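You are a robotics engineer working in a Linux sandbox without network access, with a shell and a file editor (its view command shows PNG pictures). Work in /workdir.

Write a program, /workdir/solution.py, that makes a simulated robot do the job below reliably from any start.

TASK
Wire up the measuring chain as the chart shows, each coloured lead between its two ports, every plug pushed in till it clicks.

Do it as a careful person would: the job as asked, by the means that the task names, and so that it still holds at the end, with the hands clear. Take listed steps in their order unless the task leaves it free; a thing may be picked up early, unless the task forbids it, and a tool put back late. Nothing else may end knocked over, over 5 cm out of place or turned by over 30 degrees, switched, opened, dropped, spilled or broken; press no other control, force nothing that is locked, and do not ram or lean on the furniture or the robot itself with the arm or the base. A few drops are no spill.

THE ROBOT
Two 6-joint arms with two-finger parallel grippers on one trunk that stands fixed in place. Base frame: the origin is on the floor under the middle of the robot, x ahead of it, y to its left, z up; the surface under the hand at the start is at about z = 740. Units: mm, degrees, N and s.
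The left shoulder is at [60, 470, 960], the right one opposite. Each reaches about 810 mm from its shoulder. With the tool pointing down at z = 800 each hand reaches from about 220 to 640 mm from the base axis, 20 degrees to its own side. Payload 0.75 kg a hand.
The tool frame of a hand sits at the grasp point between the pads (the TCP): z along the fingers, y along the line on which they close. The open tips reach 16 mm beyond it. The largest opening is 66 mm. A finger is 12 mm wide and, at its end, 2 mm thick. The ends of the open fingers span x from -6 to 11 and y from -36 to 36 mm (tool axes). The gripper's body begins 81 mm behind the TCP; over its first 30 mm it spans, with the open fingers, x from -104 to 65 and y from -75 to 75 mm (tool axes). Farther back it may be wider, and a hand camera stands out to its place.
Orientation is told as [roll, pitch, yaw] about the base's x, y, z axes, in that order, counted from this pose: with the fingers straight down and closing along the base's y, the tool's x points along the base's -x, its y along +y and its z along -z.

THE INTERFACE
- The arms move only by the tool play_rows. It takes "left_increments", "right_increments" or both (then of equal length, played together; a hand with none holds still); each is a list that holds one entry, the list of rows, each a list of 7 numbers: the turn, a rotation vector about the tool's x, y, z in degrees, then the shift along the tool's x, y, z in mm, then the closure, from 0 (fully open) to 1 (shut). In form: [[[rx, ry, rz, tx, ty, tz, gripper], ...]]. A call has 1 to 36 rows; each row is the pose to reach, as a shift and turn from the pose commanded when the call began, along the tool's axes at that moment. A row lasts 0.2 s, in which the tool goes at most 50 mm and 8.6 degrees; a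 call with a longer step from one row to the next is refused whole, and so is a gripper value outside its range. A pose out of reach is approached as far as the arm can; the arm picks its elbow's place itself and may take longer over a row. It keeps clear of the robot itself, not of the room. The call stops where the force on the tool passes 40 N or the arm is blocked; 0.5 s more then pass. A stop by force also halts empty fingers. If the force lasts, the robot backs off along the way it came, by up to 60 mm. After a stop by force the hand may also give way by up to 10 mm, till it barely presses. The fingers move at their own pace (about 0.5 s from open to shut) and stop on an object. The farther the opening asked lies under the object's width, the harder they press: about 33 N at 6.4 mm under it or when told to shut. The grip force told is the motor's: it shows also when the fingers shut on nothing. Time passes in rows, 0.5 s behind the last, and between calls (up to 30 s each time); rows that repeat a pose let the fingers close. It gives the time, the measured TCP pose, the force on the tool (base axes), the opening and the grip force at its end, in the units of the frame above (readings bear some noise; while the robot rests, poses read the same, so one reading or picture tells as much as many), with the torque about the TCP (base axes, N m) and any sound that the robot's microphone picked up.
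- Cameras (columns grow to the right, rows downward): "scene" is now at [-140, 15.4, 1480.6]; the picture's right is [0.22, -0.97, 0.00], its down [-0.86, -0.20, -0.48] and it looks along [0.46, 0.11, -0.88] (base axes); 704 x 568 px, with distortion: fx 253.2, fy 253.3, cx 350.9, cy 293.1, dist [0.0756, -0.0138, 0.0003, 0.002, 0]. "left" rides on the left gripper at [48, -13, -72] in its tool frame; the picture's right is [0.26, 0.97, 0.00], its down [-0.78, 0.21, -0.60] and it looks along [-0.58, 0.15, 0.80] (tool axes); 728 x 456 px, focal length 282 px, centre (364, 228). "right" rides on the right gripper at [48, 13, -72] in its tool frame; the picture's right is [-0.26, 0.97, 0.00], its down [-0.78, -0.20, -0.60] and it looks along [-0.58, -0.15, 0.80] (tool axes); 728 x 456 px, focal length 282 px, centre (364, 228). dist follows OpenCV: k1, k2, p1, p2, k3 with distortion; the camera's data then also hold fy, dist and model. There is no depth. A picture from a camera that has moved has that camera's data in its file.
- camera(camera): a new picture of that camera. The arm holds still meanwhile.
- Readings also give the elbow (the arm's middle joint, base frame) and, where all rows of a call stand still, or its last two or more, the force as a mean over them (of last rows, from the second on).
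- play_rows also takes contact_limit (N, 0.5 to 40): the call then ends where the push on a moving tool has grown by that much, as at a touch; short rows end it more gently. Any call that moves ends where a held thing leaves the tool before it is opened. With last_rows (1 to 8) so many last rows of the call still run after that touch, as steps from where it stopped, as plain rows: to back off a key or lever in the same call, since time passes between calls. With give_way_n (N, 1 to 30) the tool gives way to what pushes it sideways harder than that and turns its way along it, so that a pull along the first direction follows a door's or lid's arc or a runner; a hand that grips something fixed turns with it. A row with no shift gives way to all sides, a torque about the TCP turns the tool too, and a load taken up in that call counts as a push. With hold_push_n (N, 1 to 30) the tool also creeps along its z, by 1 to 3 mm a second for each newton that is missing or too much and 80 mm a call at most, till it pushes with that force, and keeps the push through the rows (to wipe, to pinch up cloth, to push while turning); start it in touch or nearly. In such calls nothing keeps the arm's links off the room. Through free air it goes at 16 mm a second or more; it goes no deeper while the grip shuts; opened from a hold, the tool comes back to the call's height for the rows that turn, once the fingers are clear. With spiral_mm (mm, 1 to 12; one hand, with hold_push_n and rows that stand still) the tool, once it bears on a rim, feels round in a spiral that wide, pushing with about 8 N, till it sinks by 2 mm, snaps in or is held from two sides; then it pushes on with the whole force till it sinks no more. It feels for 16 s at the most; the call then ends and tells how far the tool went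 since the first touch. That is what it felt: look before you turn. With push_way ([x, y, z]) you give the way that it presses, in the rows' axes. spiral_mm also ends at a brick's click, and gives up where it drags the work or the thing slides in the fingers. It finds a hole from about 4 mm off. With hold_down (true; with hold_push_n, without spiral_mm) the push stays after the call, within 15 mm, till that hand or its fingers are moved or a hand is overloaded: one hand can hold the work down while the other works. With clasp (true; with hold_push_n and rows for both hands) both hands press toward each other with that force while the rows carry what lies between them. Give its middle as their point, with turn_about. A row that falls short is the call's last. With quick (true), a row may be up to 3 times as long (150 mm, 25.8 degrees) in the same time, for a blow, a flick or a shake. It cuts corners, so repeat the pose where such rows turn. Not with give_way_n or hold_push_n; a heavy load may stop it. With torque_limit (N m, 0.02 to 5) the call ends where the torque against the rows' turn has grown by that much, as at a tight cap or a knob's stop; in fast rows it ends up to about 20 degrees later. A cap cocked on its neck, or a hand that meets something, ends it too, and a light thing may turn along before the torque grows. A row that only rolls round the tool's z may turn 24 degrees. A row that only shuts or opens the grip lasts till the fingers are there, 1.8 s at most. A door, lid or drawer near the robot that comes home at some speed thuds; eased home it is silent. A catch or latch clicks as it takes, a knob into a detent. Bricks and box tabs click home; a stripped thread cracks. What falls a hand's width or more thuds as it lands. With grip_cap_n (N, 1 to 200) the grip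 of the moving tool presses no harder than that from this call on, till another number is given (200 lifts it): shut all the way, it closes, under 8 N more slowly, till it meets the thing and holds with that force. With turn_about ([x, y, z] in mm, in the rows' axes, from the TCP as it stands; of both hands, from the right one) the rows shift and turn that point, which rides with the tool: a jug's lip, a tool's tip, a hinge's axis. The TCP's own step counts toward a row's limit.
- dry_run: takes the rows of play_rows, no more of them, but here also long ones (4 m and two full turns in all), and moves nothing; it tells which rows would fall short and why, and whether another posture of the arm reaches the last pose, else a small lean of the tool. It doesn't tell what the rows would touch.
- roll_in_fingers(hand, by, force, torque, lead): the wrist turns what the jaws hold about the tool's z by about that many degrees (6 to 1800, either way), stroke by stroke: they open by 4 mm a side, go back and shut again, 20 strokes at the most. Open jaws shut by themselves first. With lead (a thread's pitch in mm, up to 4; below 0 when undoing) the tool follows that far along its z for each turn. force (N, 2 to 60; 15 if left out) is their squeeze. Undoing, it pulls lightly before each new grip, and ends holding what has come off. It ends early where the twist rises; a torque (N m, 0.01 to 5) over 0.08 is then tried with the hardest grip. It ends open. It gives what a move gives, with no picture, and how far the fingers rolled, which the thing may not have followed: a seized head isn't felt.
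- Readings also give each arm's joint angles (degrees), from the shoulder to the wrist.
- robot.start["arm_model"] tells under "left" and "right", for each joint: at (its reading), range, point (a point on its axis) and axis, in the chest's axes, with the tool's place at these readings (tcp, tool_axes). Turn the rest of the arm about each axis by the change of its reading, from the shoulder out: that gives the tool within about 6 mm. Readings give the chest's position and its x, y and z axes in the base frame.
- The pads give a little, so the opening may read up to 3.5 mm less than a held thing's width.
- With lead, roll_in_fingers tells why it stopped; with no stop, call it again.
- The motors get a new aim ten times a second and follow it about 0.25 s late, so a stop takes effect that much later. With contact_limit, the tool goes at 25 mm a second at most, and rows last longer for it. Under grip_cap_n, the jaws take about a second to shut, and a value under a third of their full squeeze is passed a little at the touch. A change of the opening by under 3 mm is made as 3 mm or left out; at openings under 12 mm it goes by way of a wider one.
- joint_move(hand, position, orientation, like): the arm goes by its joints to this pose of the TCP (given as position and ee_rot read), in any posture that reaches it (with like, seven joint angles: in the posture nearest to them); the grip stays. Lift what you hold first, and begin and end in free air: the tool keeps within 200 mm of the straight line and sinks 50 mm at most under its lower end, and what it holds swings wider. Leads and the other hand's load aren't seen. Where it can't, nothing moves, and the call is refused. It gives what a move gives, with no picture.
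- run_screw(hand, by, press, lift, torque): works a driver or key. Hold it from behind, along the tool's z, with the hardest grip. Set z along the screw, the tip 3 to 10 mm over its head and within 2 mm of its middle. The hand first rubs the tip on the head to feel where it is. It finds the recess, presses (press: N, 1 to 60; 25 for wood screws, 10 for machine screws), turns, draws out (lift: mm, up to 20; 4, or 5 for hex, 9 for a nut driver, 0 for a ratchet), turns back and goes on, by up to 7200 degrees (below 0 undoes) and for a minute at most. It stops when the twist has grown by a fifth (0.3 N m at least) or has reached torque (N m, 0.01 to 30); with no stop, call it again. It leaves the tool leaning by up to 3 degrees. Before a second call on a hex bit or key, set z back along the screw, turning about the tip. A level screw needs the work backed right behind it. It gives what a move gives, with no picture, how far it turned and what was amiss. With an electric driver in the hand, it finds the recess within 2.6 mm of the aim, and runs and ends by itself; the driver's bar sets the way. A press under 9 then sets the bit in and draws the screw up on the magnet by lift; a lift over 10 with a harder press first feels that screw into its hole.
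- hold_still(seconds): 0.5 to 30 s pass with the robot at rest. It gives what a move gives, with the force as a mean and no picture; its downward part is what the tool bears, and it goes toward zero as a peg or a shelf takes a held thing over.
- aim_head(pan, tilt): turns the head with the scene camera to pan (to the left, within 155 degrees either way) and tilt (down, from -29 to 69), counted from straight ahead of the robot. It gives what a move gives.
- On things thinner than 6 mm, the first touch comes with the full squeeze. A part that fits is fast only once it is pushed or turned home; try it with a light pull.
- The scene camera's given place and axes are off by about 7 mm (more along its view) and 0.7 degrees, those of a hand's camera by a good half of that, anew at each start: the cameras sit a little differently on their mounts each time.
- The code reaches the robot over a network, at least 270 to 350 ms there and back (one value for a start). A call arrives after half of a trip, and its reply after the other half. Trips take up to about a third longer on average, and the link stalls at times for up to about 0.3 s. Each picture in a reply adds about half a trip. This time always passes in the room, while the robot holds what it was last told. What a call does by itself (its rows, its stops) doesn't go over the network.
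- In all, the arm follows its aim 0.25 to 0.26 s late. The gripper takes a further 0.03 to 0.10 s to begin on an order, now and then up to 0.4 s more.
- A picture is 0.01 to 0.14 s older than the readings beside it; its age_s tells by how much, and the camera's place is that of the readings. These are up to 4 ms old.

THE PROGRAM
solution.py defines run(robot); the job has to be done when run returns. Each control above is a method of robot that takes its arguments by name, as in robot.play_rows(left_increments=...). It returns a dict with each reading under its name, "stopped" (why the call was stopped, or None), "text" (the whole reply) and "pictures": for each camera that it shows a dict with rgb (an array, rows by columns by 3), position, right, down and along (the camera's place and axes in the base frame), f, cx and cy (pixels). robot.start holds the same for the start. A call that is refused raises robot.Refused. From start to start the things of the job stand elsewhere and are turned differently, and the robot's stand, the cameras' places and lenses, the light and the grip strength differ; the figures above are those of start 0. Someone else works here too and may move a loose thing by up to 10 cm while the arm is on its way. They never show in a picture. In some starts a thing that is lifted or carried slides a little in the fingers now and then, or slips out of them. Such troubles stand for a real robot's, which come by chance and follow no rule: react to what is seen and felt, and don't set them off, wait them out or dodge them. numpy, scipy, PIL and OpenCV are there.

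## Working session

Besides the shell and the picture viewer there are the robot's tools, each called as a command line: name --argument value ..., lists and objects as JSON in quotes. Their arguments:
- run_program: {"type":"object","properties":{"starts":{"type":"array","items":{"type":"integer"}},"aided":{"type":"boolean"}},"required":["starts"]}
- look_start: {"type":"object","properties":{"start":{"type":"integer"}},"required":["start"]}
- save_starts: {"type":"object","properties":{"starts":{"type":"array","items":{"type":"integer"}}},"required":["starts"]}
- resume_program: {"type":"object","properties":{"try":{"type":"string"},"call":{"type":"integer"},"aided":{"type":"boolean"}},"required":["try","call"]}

Start 0 reads:
time: 0.0
left_position: [323.0, 143.9, 1049.3]
left_ee_rot: [1.0, 0.8, -0.2]
left_force: [0.3, 0.5, -0.1]
left_wrist_torque: [0.03, -0.02, 0.01]
left_width: 65.9
left_gripper_force: 0.1
left_joint angles: [51.1, 12.7, 0.0, 75.6, 0.1, 93.1, 50.8]
left_elbow: [138.0, 374.1, 1240.0]
right_position: [327.4, -131.5, 1032.8]
right_ee_rot: [-0.9, 0.8, 0.2]
right_force: [-0.2, -0.2, -0.9]
right_wrist_torque: [-0.03, -0.02, 0.01]
right_width: 65.9
right_gripper_force: 0.0
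right_joint angles: [51.6, 15.1, 0.0, 75.2, 0.1, 91.0, 51.4]
right_elbow: [144.0, -364.1, 1234.0]
chest position: [0.2, -0.1, 960.0]
chest axes: [[1.0, 0.0, 0.0], [0.0, 1.0, 0.0], [0.0, 0.0, 1.0]]
head pan, tilt: [13.0, 61.6]
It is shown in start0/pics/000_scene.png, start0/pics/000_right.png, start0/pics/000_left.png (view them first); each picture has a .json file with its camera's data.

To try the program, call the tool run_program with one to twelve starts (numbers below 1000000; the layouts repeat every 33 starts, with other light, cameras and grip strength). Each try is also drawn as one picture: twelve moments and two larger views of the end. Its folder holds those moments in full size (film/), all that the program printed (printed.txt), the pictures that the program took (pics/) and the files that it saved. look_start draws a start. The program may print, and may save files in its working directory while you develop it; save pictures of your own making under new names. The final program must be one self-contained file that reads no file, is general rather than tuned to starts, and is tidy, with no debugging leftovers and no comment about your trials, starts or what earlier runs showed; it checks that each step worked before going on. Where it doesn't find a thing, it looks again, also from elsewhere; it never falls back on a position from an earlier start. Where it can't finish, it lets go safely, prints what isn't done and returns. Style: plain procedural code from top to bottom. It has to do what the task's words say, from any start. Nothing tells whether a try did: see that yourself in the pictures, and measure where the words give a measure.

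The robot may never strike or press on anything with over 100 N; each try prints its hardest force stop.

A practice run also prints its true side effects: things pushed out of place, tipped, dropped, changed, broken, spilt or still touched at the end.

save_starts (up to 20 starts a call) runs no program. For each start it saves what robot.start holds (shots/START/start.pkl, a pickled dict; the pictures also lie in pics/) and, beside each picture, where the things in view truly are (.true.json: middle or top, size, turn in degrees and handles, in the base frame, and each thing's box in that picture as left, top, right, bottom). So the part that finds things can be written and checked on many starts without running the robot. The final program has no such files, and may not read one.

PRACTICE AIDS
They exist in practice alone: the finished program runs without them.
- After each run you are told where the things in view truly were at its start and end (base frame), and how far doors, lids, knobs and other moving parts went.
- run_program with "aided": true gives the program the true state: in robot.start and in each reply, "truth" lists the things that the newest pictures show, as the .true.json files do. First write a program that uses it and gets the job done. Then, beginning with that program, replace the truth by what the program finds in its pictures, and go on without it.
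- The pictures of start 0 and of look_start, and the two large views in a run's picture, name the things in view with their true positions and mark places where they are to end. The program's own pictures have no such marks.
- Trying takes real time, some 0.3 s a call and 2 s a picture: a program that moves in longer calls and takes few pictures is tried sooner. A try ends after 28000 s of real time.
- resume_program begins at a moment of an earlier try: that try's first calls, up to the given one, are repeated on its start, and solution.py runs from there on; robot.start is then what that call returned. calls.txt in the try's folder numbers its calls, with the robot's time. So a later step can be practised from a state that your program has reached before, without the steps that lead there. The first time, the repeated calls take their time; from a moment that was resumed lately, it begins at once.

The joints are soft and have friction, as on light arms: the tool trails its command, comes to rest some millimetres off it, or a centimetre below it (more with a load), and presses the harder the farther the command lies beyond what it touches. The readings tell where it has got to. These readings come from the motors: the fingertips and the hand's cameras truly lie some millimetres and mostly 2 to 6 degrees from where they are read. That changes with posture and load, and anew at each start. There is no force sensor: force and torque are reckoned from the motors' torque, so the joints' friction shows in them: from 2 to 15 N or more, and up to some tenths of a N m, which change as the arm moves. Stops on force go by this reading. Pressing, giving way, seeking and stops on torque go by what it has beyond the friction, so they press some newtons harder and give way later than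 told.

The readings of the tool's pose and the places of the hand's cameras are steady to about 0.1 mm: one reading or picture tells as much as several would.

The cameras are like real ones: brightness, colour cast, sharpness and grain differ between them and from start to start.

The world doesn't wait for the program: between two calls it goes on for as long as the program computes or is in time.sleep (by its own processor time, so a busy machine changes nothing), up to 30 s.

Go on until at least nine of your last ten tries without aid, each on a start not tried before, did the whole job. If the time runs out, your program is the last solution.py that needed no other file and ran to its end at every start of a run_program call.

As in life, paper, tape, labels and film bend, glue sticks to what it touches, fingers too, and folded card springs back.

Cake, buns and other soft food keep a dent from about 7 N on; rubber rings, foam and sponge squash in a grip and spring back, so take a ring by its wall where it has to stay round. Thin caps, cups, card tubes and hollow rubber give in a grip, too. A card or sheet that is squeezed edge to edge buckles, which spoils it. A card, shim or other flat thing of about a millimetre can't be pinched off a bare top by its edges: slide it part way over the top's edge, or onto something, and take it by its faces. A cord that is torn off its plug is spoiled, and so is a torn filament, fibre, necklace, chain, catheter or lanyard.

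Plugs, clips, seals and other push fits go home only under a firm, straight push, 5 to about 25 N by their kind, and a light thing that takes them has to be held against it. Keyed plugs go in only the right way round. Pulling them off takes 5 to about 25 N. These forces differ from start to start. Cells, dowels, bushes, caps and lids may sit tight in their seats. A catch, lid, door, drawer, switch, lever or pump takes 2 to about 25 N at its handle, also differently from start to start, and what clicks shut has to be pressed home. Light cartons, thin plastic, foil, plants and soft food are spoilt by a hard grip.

```bash
cd /workdir; ls -laR . | head -50; cat start0/pics/*.json; nproc; free -g; python3 -c "import cv2, numpy, scipy; print(cv2.__version__, numpy.__version__, scipy.__version__)"
```

```text
.:
total 16
drwxr-xr-x  4 agent agent 4096 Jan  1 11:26 .
drwxr-xr-x 22 root  root  4096 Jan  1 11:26 ..
drwxr-xr-x  2 agent agent 4096 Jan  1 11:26 pics
drwxr-xr-x  3 agent agent 4096 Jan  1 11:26 start0

./pics:
total 8
drwxr-xr-x 2 agent agent 4096 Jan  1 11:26 .
drwxr-xr-x 4 agent agent 4096 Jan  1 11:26 ..

./start0:
total 12
drwxr-xr-x 3 agent agent 4096 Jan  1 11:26 .
drwxr-xr-x 4 agent agent 4096 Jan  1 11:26 ..
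drwxr-xr-x 2 agent agent 4096 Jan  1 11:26 pics

./start0/pics:
total 1552
drwxr-xr-x 2 agent agent   4096 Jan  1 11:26 .
drwxr-xr-x 3 agent agent   4096 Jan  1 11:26 ..
-rw-r--r-- 1 agent agent    196 Jan  1  1970 000_left.json
-rw-r--r-- 1 agent agent 452983 Jan  1  1970 000_left.png
-rw-r--r-- 1 agent agent    198 Jan  1  1970 000_right.json
-rw-r--r-- 1 agent agent 488833 Jan  1  1970 000_right.png
-rw-r--r-- 1 agent agent    272 Jan  1  1970 000_scene.json
-rw-r--r-- 1 agent agent 620102 Jan  1  1970 000_scene.png
{"position": [277.0, 131.6, 1121.7], "right": [-0.2531, 0.9672, 0.0203], "down": [0.7848, 0.1929, 0.5891], "along": [0.5658, 0.1649, -0.8078], "f": 282.4, "cx": 364.0, "cy": 228.0, "age_s": 0.026}{"position": [279.8, -118.0, 1106.0], "right": [0.2511, 0.9678, -0.0189], "down": [0.7846, -0.192, 0.5895], "along": [0.5668, -0.1629, -0.8076], "f": 282.4, "cx": 364.0, "cy": 228.0, "age_s": 0.045}{"position": [-140.0, 15.4, 1480.6], "right": [0.2244, -0.9745, 0.0], "down": [-0.857, -0.1974, -0.4761], "along": [0.4639, 0.1068, -0.8794], "f": 253.2, "cx": 350.9, "cy": 293.1, "fy": 253.3, "dist": [0.0756, -0.0138, 0.0003, 0.002, 0], "model": "radial", "age_s": 0.034}2
               total        used        free      shared  buff/cache   available
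Mem:               3           0           3           0           0           3
Swap:              0           0           0
4.12.0 2.3.5 1.16.1
```

View /workdir/start0/pics/000_scene.png

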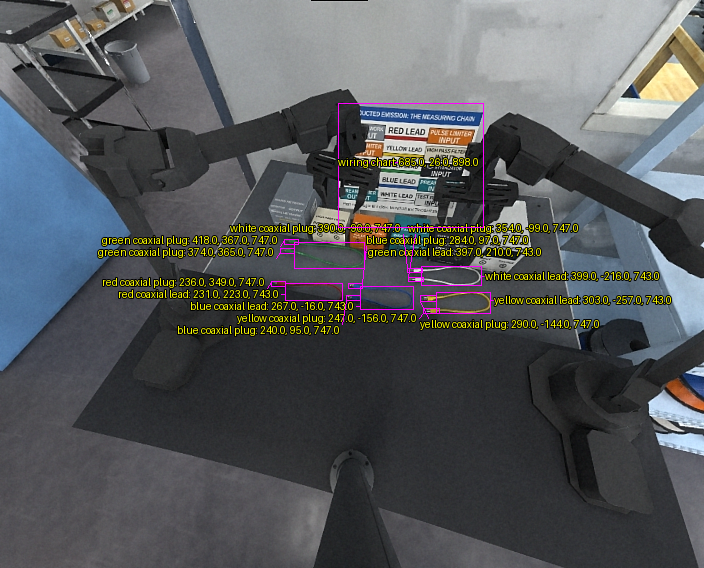

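View /workdir/start0/pics/000_right.png

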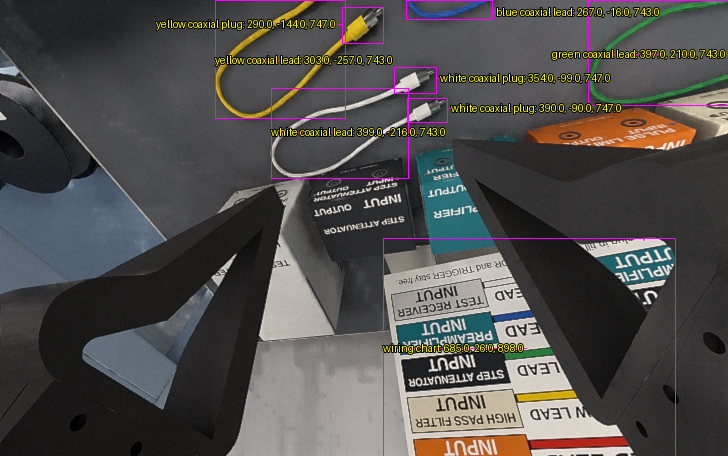

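View /workdir/start0/pics/000_left.png

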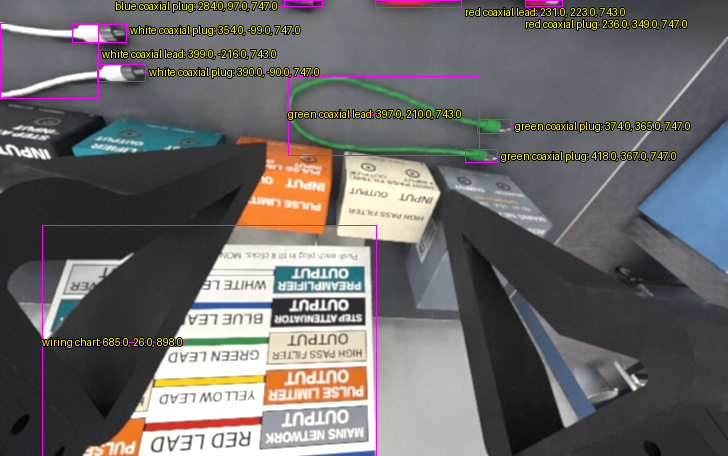

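save_starts --starts '[0,1,2,3,4,5,6,7,8,9,10,11,12,13,14,15,16,17,18,19]'

```text
shots/0: start.pkl, pics/000_scene.true.json, pics/000_right.true.json, pics/000_left.true.json
shots/1: start.pkl, pics/000_scene.true.json, pics/000_right.true.json, pics/000_left.true.json
shots/2: start.pkl, pics/000_scene.true.json, pics/000_right.true.json, pics/000_left.true.json
shots/3: start.pkl, pics/000_scene.true.json, pics/000_right.true.json, pics/000_left.true.json
shots/4: start.pkl, pics/000_scene.true.json, pics/000_right.true.json, pics/000_left.true.json
shots/5: start.pkl, pics/000_scene.true.json, pics/000_right.true.json, pics/000_left.true.json
shots/6: start.pkl, pics/000_scene.true.json, pics/000_right.true.json, pics/000_left.true.json
shots/7: start.pkl, pics/000_scene.true.json, pics/000_right.true.json, pics/000_left.true.json
shots/8: start.pkl, pics/000_scene.true.json, pics/000_right.true.json, pics/000_left.true.json
shots/9: start.pkl, pics/000_scene.true.json, pics/000_right.true.json, pics/000_left.true.json
shots/10: start.pkl, pics/000_scene.true.json, pics/000_right.true.json, pics/000_left.true.json
shots/11: start.pkl, pics/000_scene.true.json, pics/000_right.true.json, pics/000_left.true.json
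shots/12: start.pkl, pics/000_scene.true.json, pics/000_right.true.json, pics/000_left.true.json
shots/13: start.pkl, pics/000_scene.true.json, pics/000_right.true.json, pics/000_left.true.json
shots/14: start.pkl, pics/000_scene.true.json, pics/000_right.true.json, pics/000_left.true.json
shots/15: start.pkl, pics/000_scene.true.json, pics/000_right.true.json, pics/000_left.true.json
shots/16: start.pkl, pics/000_scene.true.json, pics/000_right.true.json, pics/000_left.true.json
shots/17: start.pkl, pics/000_scene.true.json, pics/000_right.true.json, pics/000_left.true.json
shots/18: start.pkl, pics/000_scene.true.json, pics/000_right.true.json, pics/000_left.true.json
shots/19: start.pkl, pics/000_scene.true.json, pics/000_right.true.json, pics/000_left.true.json
```

```bash
cd /workdir; ls shots/0 shots/0/pics; cat shots/0/pics/000_scene.true.json; python3 -c "
import pickle
d=pickle.load(open('shots/0/start.pkl','rb'))
for k,v in d.items():
    if k!='pictures': print(k,':',v)
for k,v in d['pictures'].items(): print(k, {a:(b if a!='rgb' else b.shape) for a,b in v.items()})
"
```

```text
shots/0:
pics
start.pkl

shots/0/pics:
000_left.json
000_left.png
000_left.true.json
000_right.json
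000_right.png
000_right.true.json
000_scene.json
000_scene.png
000_scene.true.json
{"time_s": 0.0, "things": [{"name": "red coaxial lead", "centre": [231.0, 223.0, 743.0], "corners": [[219.0, 138.0, 743.0], [259.0, 143.0, 742.0], [239.0, 327.0, 747.0], [196.0, 321.0, 747.0]], "top_z": 747.0, "box": [285, 283, 342, 300]}, {"name": "red coaxial plug", "centre": [236.0, 349.0, 747.0], "size": [15.0, 15.0, 50.0], "yaw": 98.0, "tilt": 90, "foot_top_z": [740.0, 755.0], "box": [271, 281, 285, 286]}, {"name": "yellow coaxial lead", "centre": [303.0, -257.0, 743.0], "corners": [[302.0, -331.0, 743.0], [345.0, -316.0, 743.0], [297.0, -165.0, 747.0], [254.0, -178.0, 747.0]], "top_z": 747.0, "box": [436, 292, 490, 313]}, {"name": "yellow coaxial plug", "centre": [247.0, -156.0, 747.0], "size": [15.0, 15.0, 50.0], "yaw": 48.0, "tilt": 90, "foot_top_z": [740.0, 755.0], "box": [423, 308, 439, 313]}, {"name": "yellow coaxial plug", "centre": [290.0, -144.0, 747.0], "size": [15.0, 15.0, 50.0], "yaw": -174.0, "tilt": 90, "foot_top_z": [740.0, 755.0], "box": [420, 295, 436, 301]}, {"name": "green coaxial lead", "centre": [397.0, 210.0, 743.0], "corners": [[377.0, 98.0, 743.0], [417.0, 99.0, 743.0], [418.0, 344.0, 747.0], [374.0, 343.0, 747.0]], "top_z": 747.0, "box": [294, 242, 364, 268]}, {"name": "green coaxial plug", "centre": [374.0, 365.0, 747.0], "size": [15.0, 15.0, 50.0], "yaw": 169.0, "tilt": 90, "foot_top_z": [740.0, 755.0], "box": [280, 248, 294, 253]}, {"name": "green coaxial plug", "centre": [418.0, 367.0, 747.0], "size": [15.0, 15.0, 50.0], "yaw": 83.0, "tilt": 90, "foot_top_z": [740.0, 755.0], "box": [284, 239, 298, 244]}, {"name": "blue coaxial lead", "centre": [267.0, -16.0, 743.0], "corners": [[253.0, -89.0, 742.0], [294.0, -86.0, 743.0], [285.0, 74.0, 747.0], [241.0, 72.0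, 747.0]], "top_z": 747.0, "box": [360, 286, 413, 309]}, {"name": "blue coaxial plug", "centre": [240.0, 95.0, 747.0], "size": [15.0, 15.0, 50.0], "yaw": 129.0, "tilt": 90, "foot_top_z": [740.0, 755.0], "box": [346, 295, 360, 300]}, {"name": "blue coaxial plug", "centre": [284.0, 97.0, 747.0], "size": [15.0, 15.0, 50.0], "yaw": 152.0, "tilt": 90, "foot_top_z": [740.0, 755.0], "box": [348, 283, 362, 288]}, {"name": "white coaxial lead", "centre": [399.0, -216.0, 743.0], "corners": [[395.0, -301.0, 743.0], [436.0, -294.0, 742.0], [395.0, -112.0, 747.0], [359.0, -121.0, 747.0]], "top_z": 747.0, "box": [421, 266, 481, 285]}, {"name": "white coaxial plug", "centre": [354.0, -99.0, 747.0], "size": [15.0, 15.0, 50.0], "yaw": 160.0, "tilt": 90, "foot_top_z": [740.0, 755.0], "box": [408, 277, 423, 281]}, {"name": "white coaxial plug", "centre": [390.0, -90.0, 747.0], "size": [15.0, 15.0, 50.0], "yaw": 35.0, "tilt": 90, "foot_top_z": [740.0, 755.0], "box": [407, 268, 422, 272]}, {"name": "wiring chart", "centre": [685.0, 26.0, 898.0], "size": [420.0, 183.0, 315.0], "yaw": -84.0, "tilt": 0, "foot_top_z": [740.0, 1055.0], "box": [338, 103, 483, 227]}]}stopped : None
text : time: 0.0
left_position: [323.0, 143.9, 1049.3]
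left_ee_rot: [1.0, 0.8, -0.2]
left_force: [0.3, 0.5, -0.1]
left_wrist_torque: [0.03, -0.02, 0.01]
left_width: 65.9
left_gripper_force: 0.1
left_joint angles: [51.1, 12.7, 0.0, 75.6, 0.1, 93.1, 50.8]
left_elbow: [138.0, 374.1, 1240.0]
right_position: [327.4, -131.5, 1032.8]
right_ee_rot: [-0.9, 0.8, 0.2]
right_force: [-0.2, -0.2, -0.9]
right_wrist_torque: [-0.03, -0.02, 0.01]
right_width: 65.9
right_gripper_force: 0.0
right_joint angles: [51.6, 15.1, 0.0, 75.2, 0.1, 91.0, 51.4]
right_elbow: [144.0, -364.1, 1234.0]
chest position: [0.2, -0.1, 960.0]
chest axes: [[1.0, 0.0, 0.0], [0.0, 1.0, 0.0], [0.0, 0.0, 1.0]]
head pan, tilt: [13.0, 61.6]
time : 0.0
left_position : [323.0, 143.9, 1049.3]
left_ee_rot : [1.0, 0.8, -0.2]
left_force : [0.3, 0.5, -0.1]
left_wrist_torque : [0.03, -0.02, 0.01]
left_width : 65.9
left_gripper_force : 0.1
left_joint angles : [51.1, 12.7, 0.0, 75.6, 0.1, 93.1, 50.8]
left_elbow : [138.0, 374.1, 1240.0]
right_position : [327.4, -131.5, 1032.8]
right_ee_rot : [-0.9, 0.8, 0.2]
right_force : [-0.2, -0.2, -0.9]
right_wrist_torque : [-0.03, -0.02, 0.01]
right_width : 65.9
right_gripper_force : 0.0
right_joint angles : [51.6, 15.1, 0.0, 75.2, 0.1, 91.0, 51.4]
right_elbow : [144.0, -364.1, 1234.0]
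chest position : [0.2, -0.1, 960.0]
chest axes : [[1.0, 0.0, 0.0], [0.0, 1.0, 0.0], [0.0, 0.0, 1.0]]
head pan, tilt : [13.0, 61.6]
arm_model : {'left': {'at': [51.1, 12.66, 0.0, 75.56, 0.06, 93.12, 50.85], 'range': [[-175.0, 175.0], [-104.0, 70.0], [0.0, 0.0], [2.0, 178.0], [-175.0, 175.0], [-105.0, 126.0], [-175.0, 175.0]], 'point': [[60.0, 470.0, -48.0], [60.0, 470.0, 0.0], [60.0, 470.0, 0.0], [137.8, 373.6, 279.7], [263.3, 218.0, 285.9], [326.1, 140.3, 289.0], [324.5, 142.1, 184.3]], 'axis': [[0.0, 0.0, -1.0], [0.7782, 0.628, 0.0], [0.0, 0.0, 0.0], [0.7782, 0.628, 0.0], [-0.6277, 0.7778, -0.0311], [0.7782, 0.628, -0.0011], [0.0155, -0.0175, 0.9997]], 'slides': [False, False, False, False, False, False, False], 'tcp': [323.1, 143.8, 89.3], 'tool_axes': [[-0.9999, 0.0035, 0.0148], [0.0037, 0.9998, 0.0174], [-0.0147, 0.0175, -0.9997]]}, 'right': {'at': [51.64, 15.11, 0.0, 75.18, 0.09, 90.95, 51.35], 'range': [[-175.0, 175.0], [-104.0, 70.0], [0.0, 0.0], [2.0, 178.0], [-175.0, 175.0], [-105.0, 126.0], [-175.0, 175.0]], 'point': [[60.0, -470.0, -48.1], [60.0, -470.0, 0.0], [60.0, -470.0, 0.0], [144.2, -363.6, 274.1], [268.4, -206.8, 273.1], [330.4, -128.4, 272.6], [328.9, -130.1, 167.9]], 'axis': [[0.0, 0.0, 1.0], [-0.7841, 0.6207, 0.0], [0.0, 0.0, 0.0], [-0.7841, 0.6207, 0.0], [0.6206, 0.7841, -0.0051], [-0.7841, 0.6207, 0.0015], [-0.0146, -0.0161, -0.9998]], 'slides': [False, False, False, False, False, False, False], 'tcp': [327.6, -131.6, 72.9], 'tool_axes': [[-0.9999, -0.0041, 0.0139], [-0.0043, 0.9999, -0.016], [-0.0138, -0.0161, -0.9998]]}}
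scene {'position': array([-140. ,   15.4, 1480.6]), 'right': array([ 0.2244, -0.9745,  0.    ]), 'down': array([-0.857 , -0.1974, -0.4761]), 'along': array([ 0.4639,  0.1068, -0.8794]), 'f': 253.2, 'cx': 350.9, 'cy': 293.1, 'fy': 253.3, 'dist': array([ 0.0756, -0.0138,  0.0003,  0.002 ,  0.    ]), 'model': 'radial', 'age_s': 0.034, 'rgb': (568, 704, 3)}
right {'position': array([ 279.8, -118. , 1106. ]), 'right': array([ 0.2511,  0.9678, -0.0189]), 'down': array([ 0.7846, -0.192 ,  0.5895]), 'along': array([ 0.5668, -0.1629, -0.8076]), 'f': 282.4, 'cx': 364.0, 'cy': 228.0, 'age_s': 0.045, 'rgb': (456, 728, 3)}
left {'position': array([ 277. ,  131.6, 1121.7]), 'right': array([-0.2531,  0.9672,  0.0203]), 'down': array([0.7848, 0.1929, 0.5891]), 'along': array([ 0.5658,  0.1649, -0.8078]), 'f': 282.4, 'cx': 364.0, 'cy': 228.0, 'age_s': 0.026, 'rgb': (456, 728, 3)}
```

```bash
cd /workdir; mkdir -p v; cat > mont.py <<'E'
import cv2,sys,numpy as np
def mont(ims,cols,name):
    h=max(i.shape[0] for i in ims);w=max(i.shape[1] for i in ims)
    rows=(len(ims)+cols-1)//cols
    o=np.zeros((rows*h,cols*w,3),np.uint8)
    for k,i in enumerate(ims):
        o[k//cols*h:k//cols*h+i.shape[0],k%cols*w:k%cols*w+i.shape[1]]=i
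    cv2.imwrite(name,o)
E
python3 -c "
from mont import *
ims=[]
for s in range(6):
    im=cv2.imread(f'shots/{s}/pics/000_scene.png')[60:340,200:560]
    ims.append(cv2.resize(im,None,fx=2,fy=2,interpolation=cv2.INTER_CUBIC))
mont(ims,2,'v/a.png')
"
```

```text
(no output)
```

View /workdir/v/a.png

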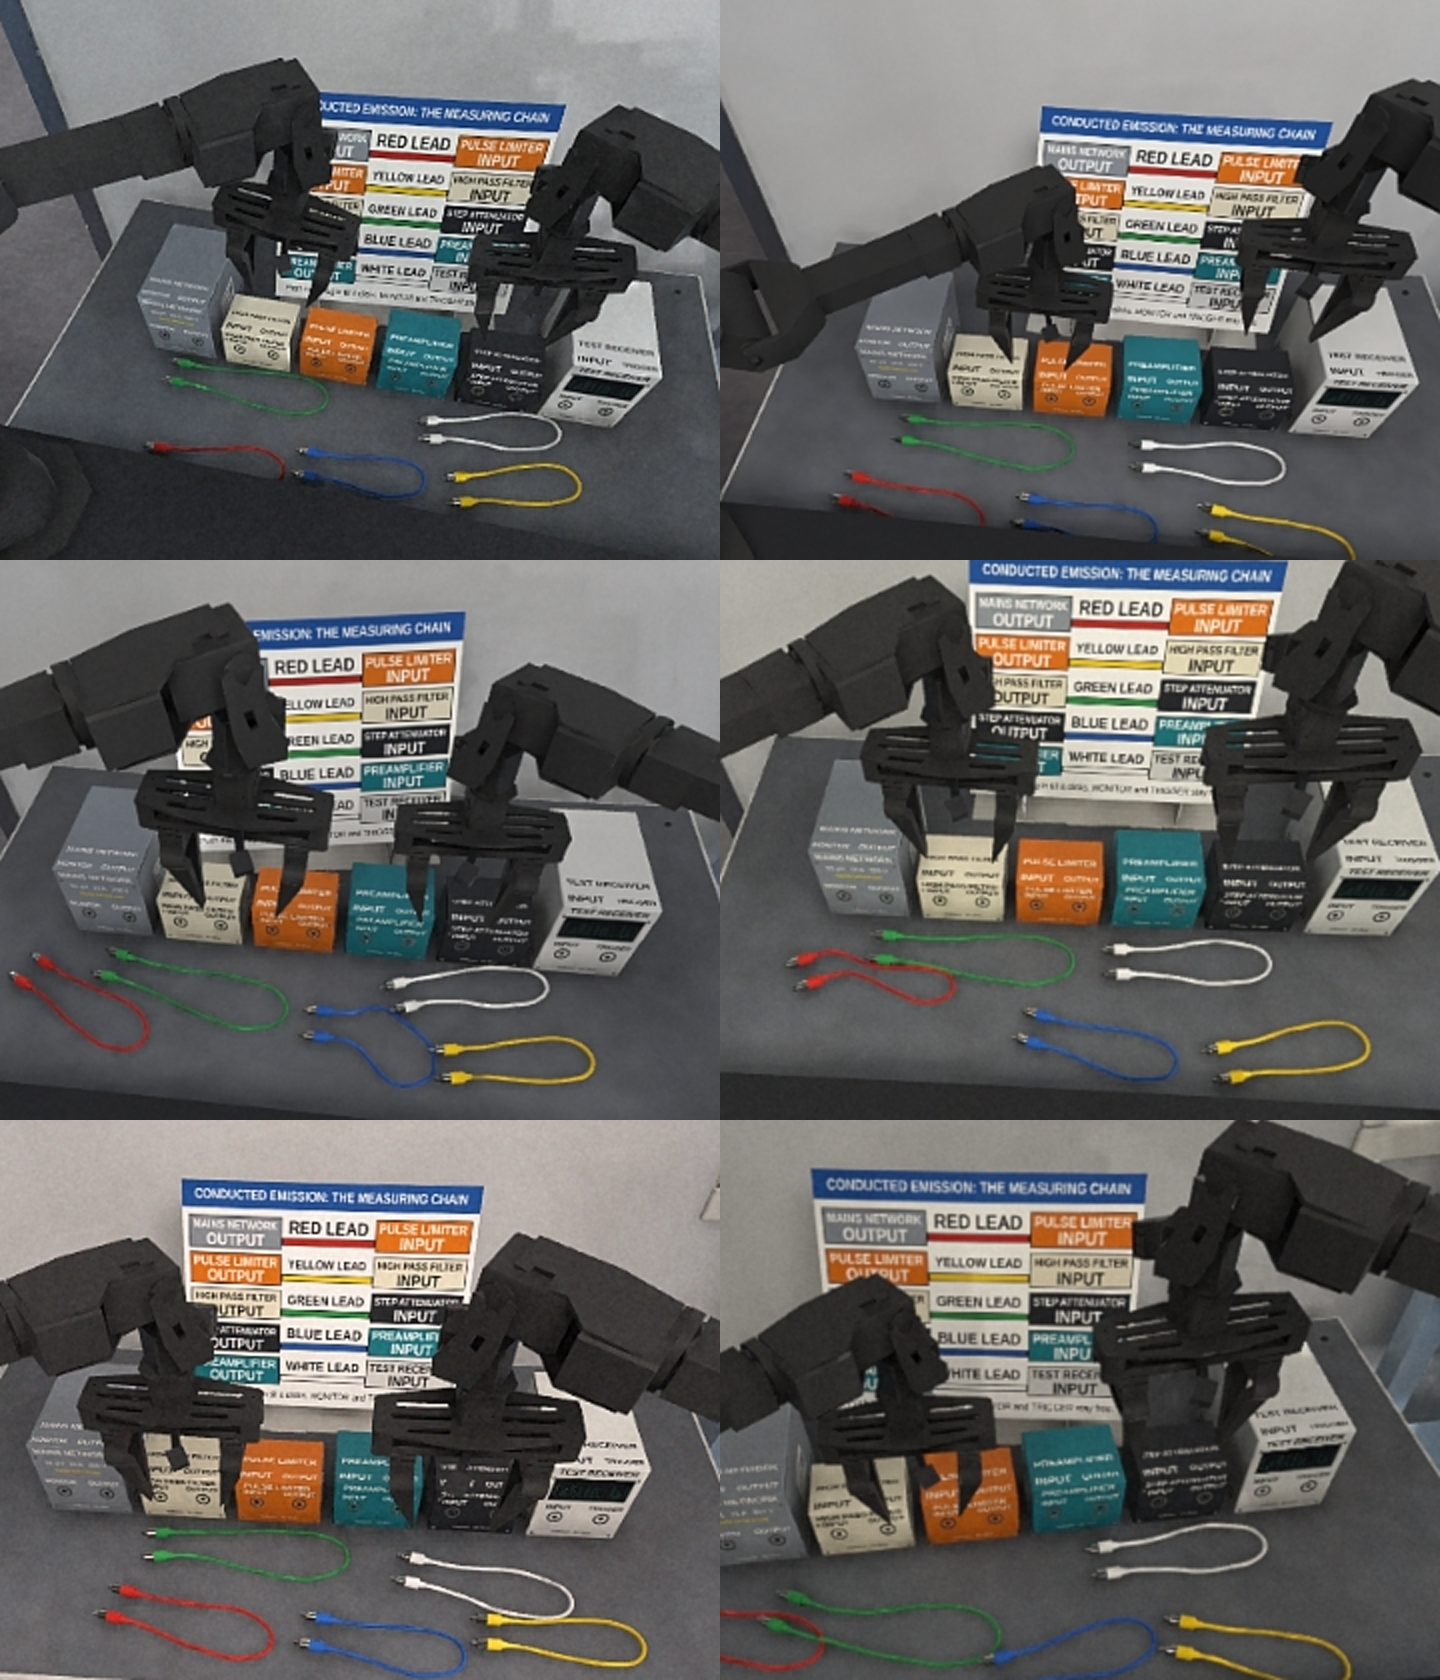

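save_starts --starts '[20,21,22,23,24,25,26,27,28,29,30,31,32,33,34,35,66,67,68,69]'

```text
shots/20: start.pkl, pics/000_scene.true.json, pics/000_right.true.json, pics/000_left.true.json
shots/21: start.pkl, pics/000_scene.true.json, pics/000_right.true.json, pics/000_left.true.json
shots/22: start.pkl, pics/000_scene.true.json, pics/000_right.true.json, pics/000_left.true.json
shots/23: start.pkl, pics/000_scene.true.json, pics/000_right.true.json, pics/000_left.true.json
shots/24: start.pkl, pics/000_scene.true.json, pics/000_right.true.json, pics/000_left.true.json
shots/25: start.pkl, pics/000_scene.true.json, pics/000_right.true.json, pics/000_left.true.json
shots/26: start.pkl, pics/000_scene.true.json, pics/000_right.true.json, pics/000_left.true.json
shots/27: start.pkl, pics/000_scene.true.json, pics/000_right.true.json, pics/000_left.true.json
shots/28: start.pkl, pics/000_scene.true.json, pics/000_right.true.json, pics/000_left.true.json
shots/29: start.pkl, pics/000_scene.true.json, pics/000_right.true.json, pics/000_left.true.json
shots/30: start.pkl, pics/000_scene.true.json, pics/000_right.true.json, pics/000_left.true.json
shots/31: start.pkl, pics/000_scene.true.json, pics/000_right.true.json, pics/000_left.true.json
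shots/32: start.pkl, pics/000_scene.true.json, pics/000_right.true.json, pics/000_left.true.json
shots/33: start.pkl, pics/000_scene.true.json, pics/000_right.true.json, pics/000_left.true.json
shots/34: start.pkl, pics/000_scene.true.json, pics/000_right.true.json, pics/000_left.true.json
shots/35: start.pkl, pics/000_scene.true.json, pics/000_right.true.json, pics/000_left.true.json
shots/66: start.pkl, pics/000_scene.true.json, pics/000_right.true.json, pics/000_left.true.json
shots/67: start.pkl, pics/000_scene.true.json, pics/000_right.true.json, pics/000_left.true.json
shots/68: start.pkl, pics/000_scene.true.json, pics/000_right.true.json, pics/000_left.true.json
shots/69: start.pkl, pics/000_scene.true.json, pics/000_right.true.json, pics/000_left.true.json
```

```bash
cd /workdir; python3 -c "
from mont import *
for n,rg in enumerate([range(6,15),range(15,24),range(24,33)]):
  ims=[]
  for s in rg:
    im=cv2.imread(f'shots/{s}/pics/000_scene.png')[70:390,170:570]
    im=cv2.resize(im,None,fx=1.5,fy=1.5,interpolation=cv2.INTER_CUBIC)
    cv2.putText(im,str(s),(5,25),0,1,(0,255,255),2)
    ims.append(im)
  mont(ims,3,f'v/a{n}.png')
"
```

```text
(no output)
```

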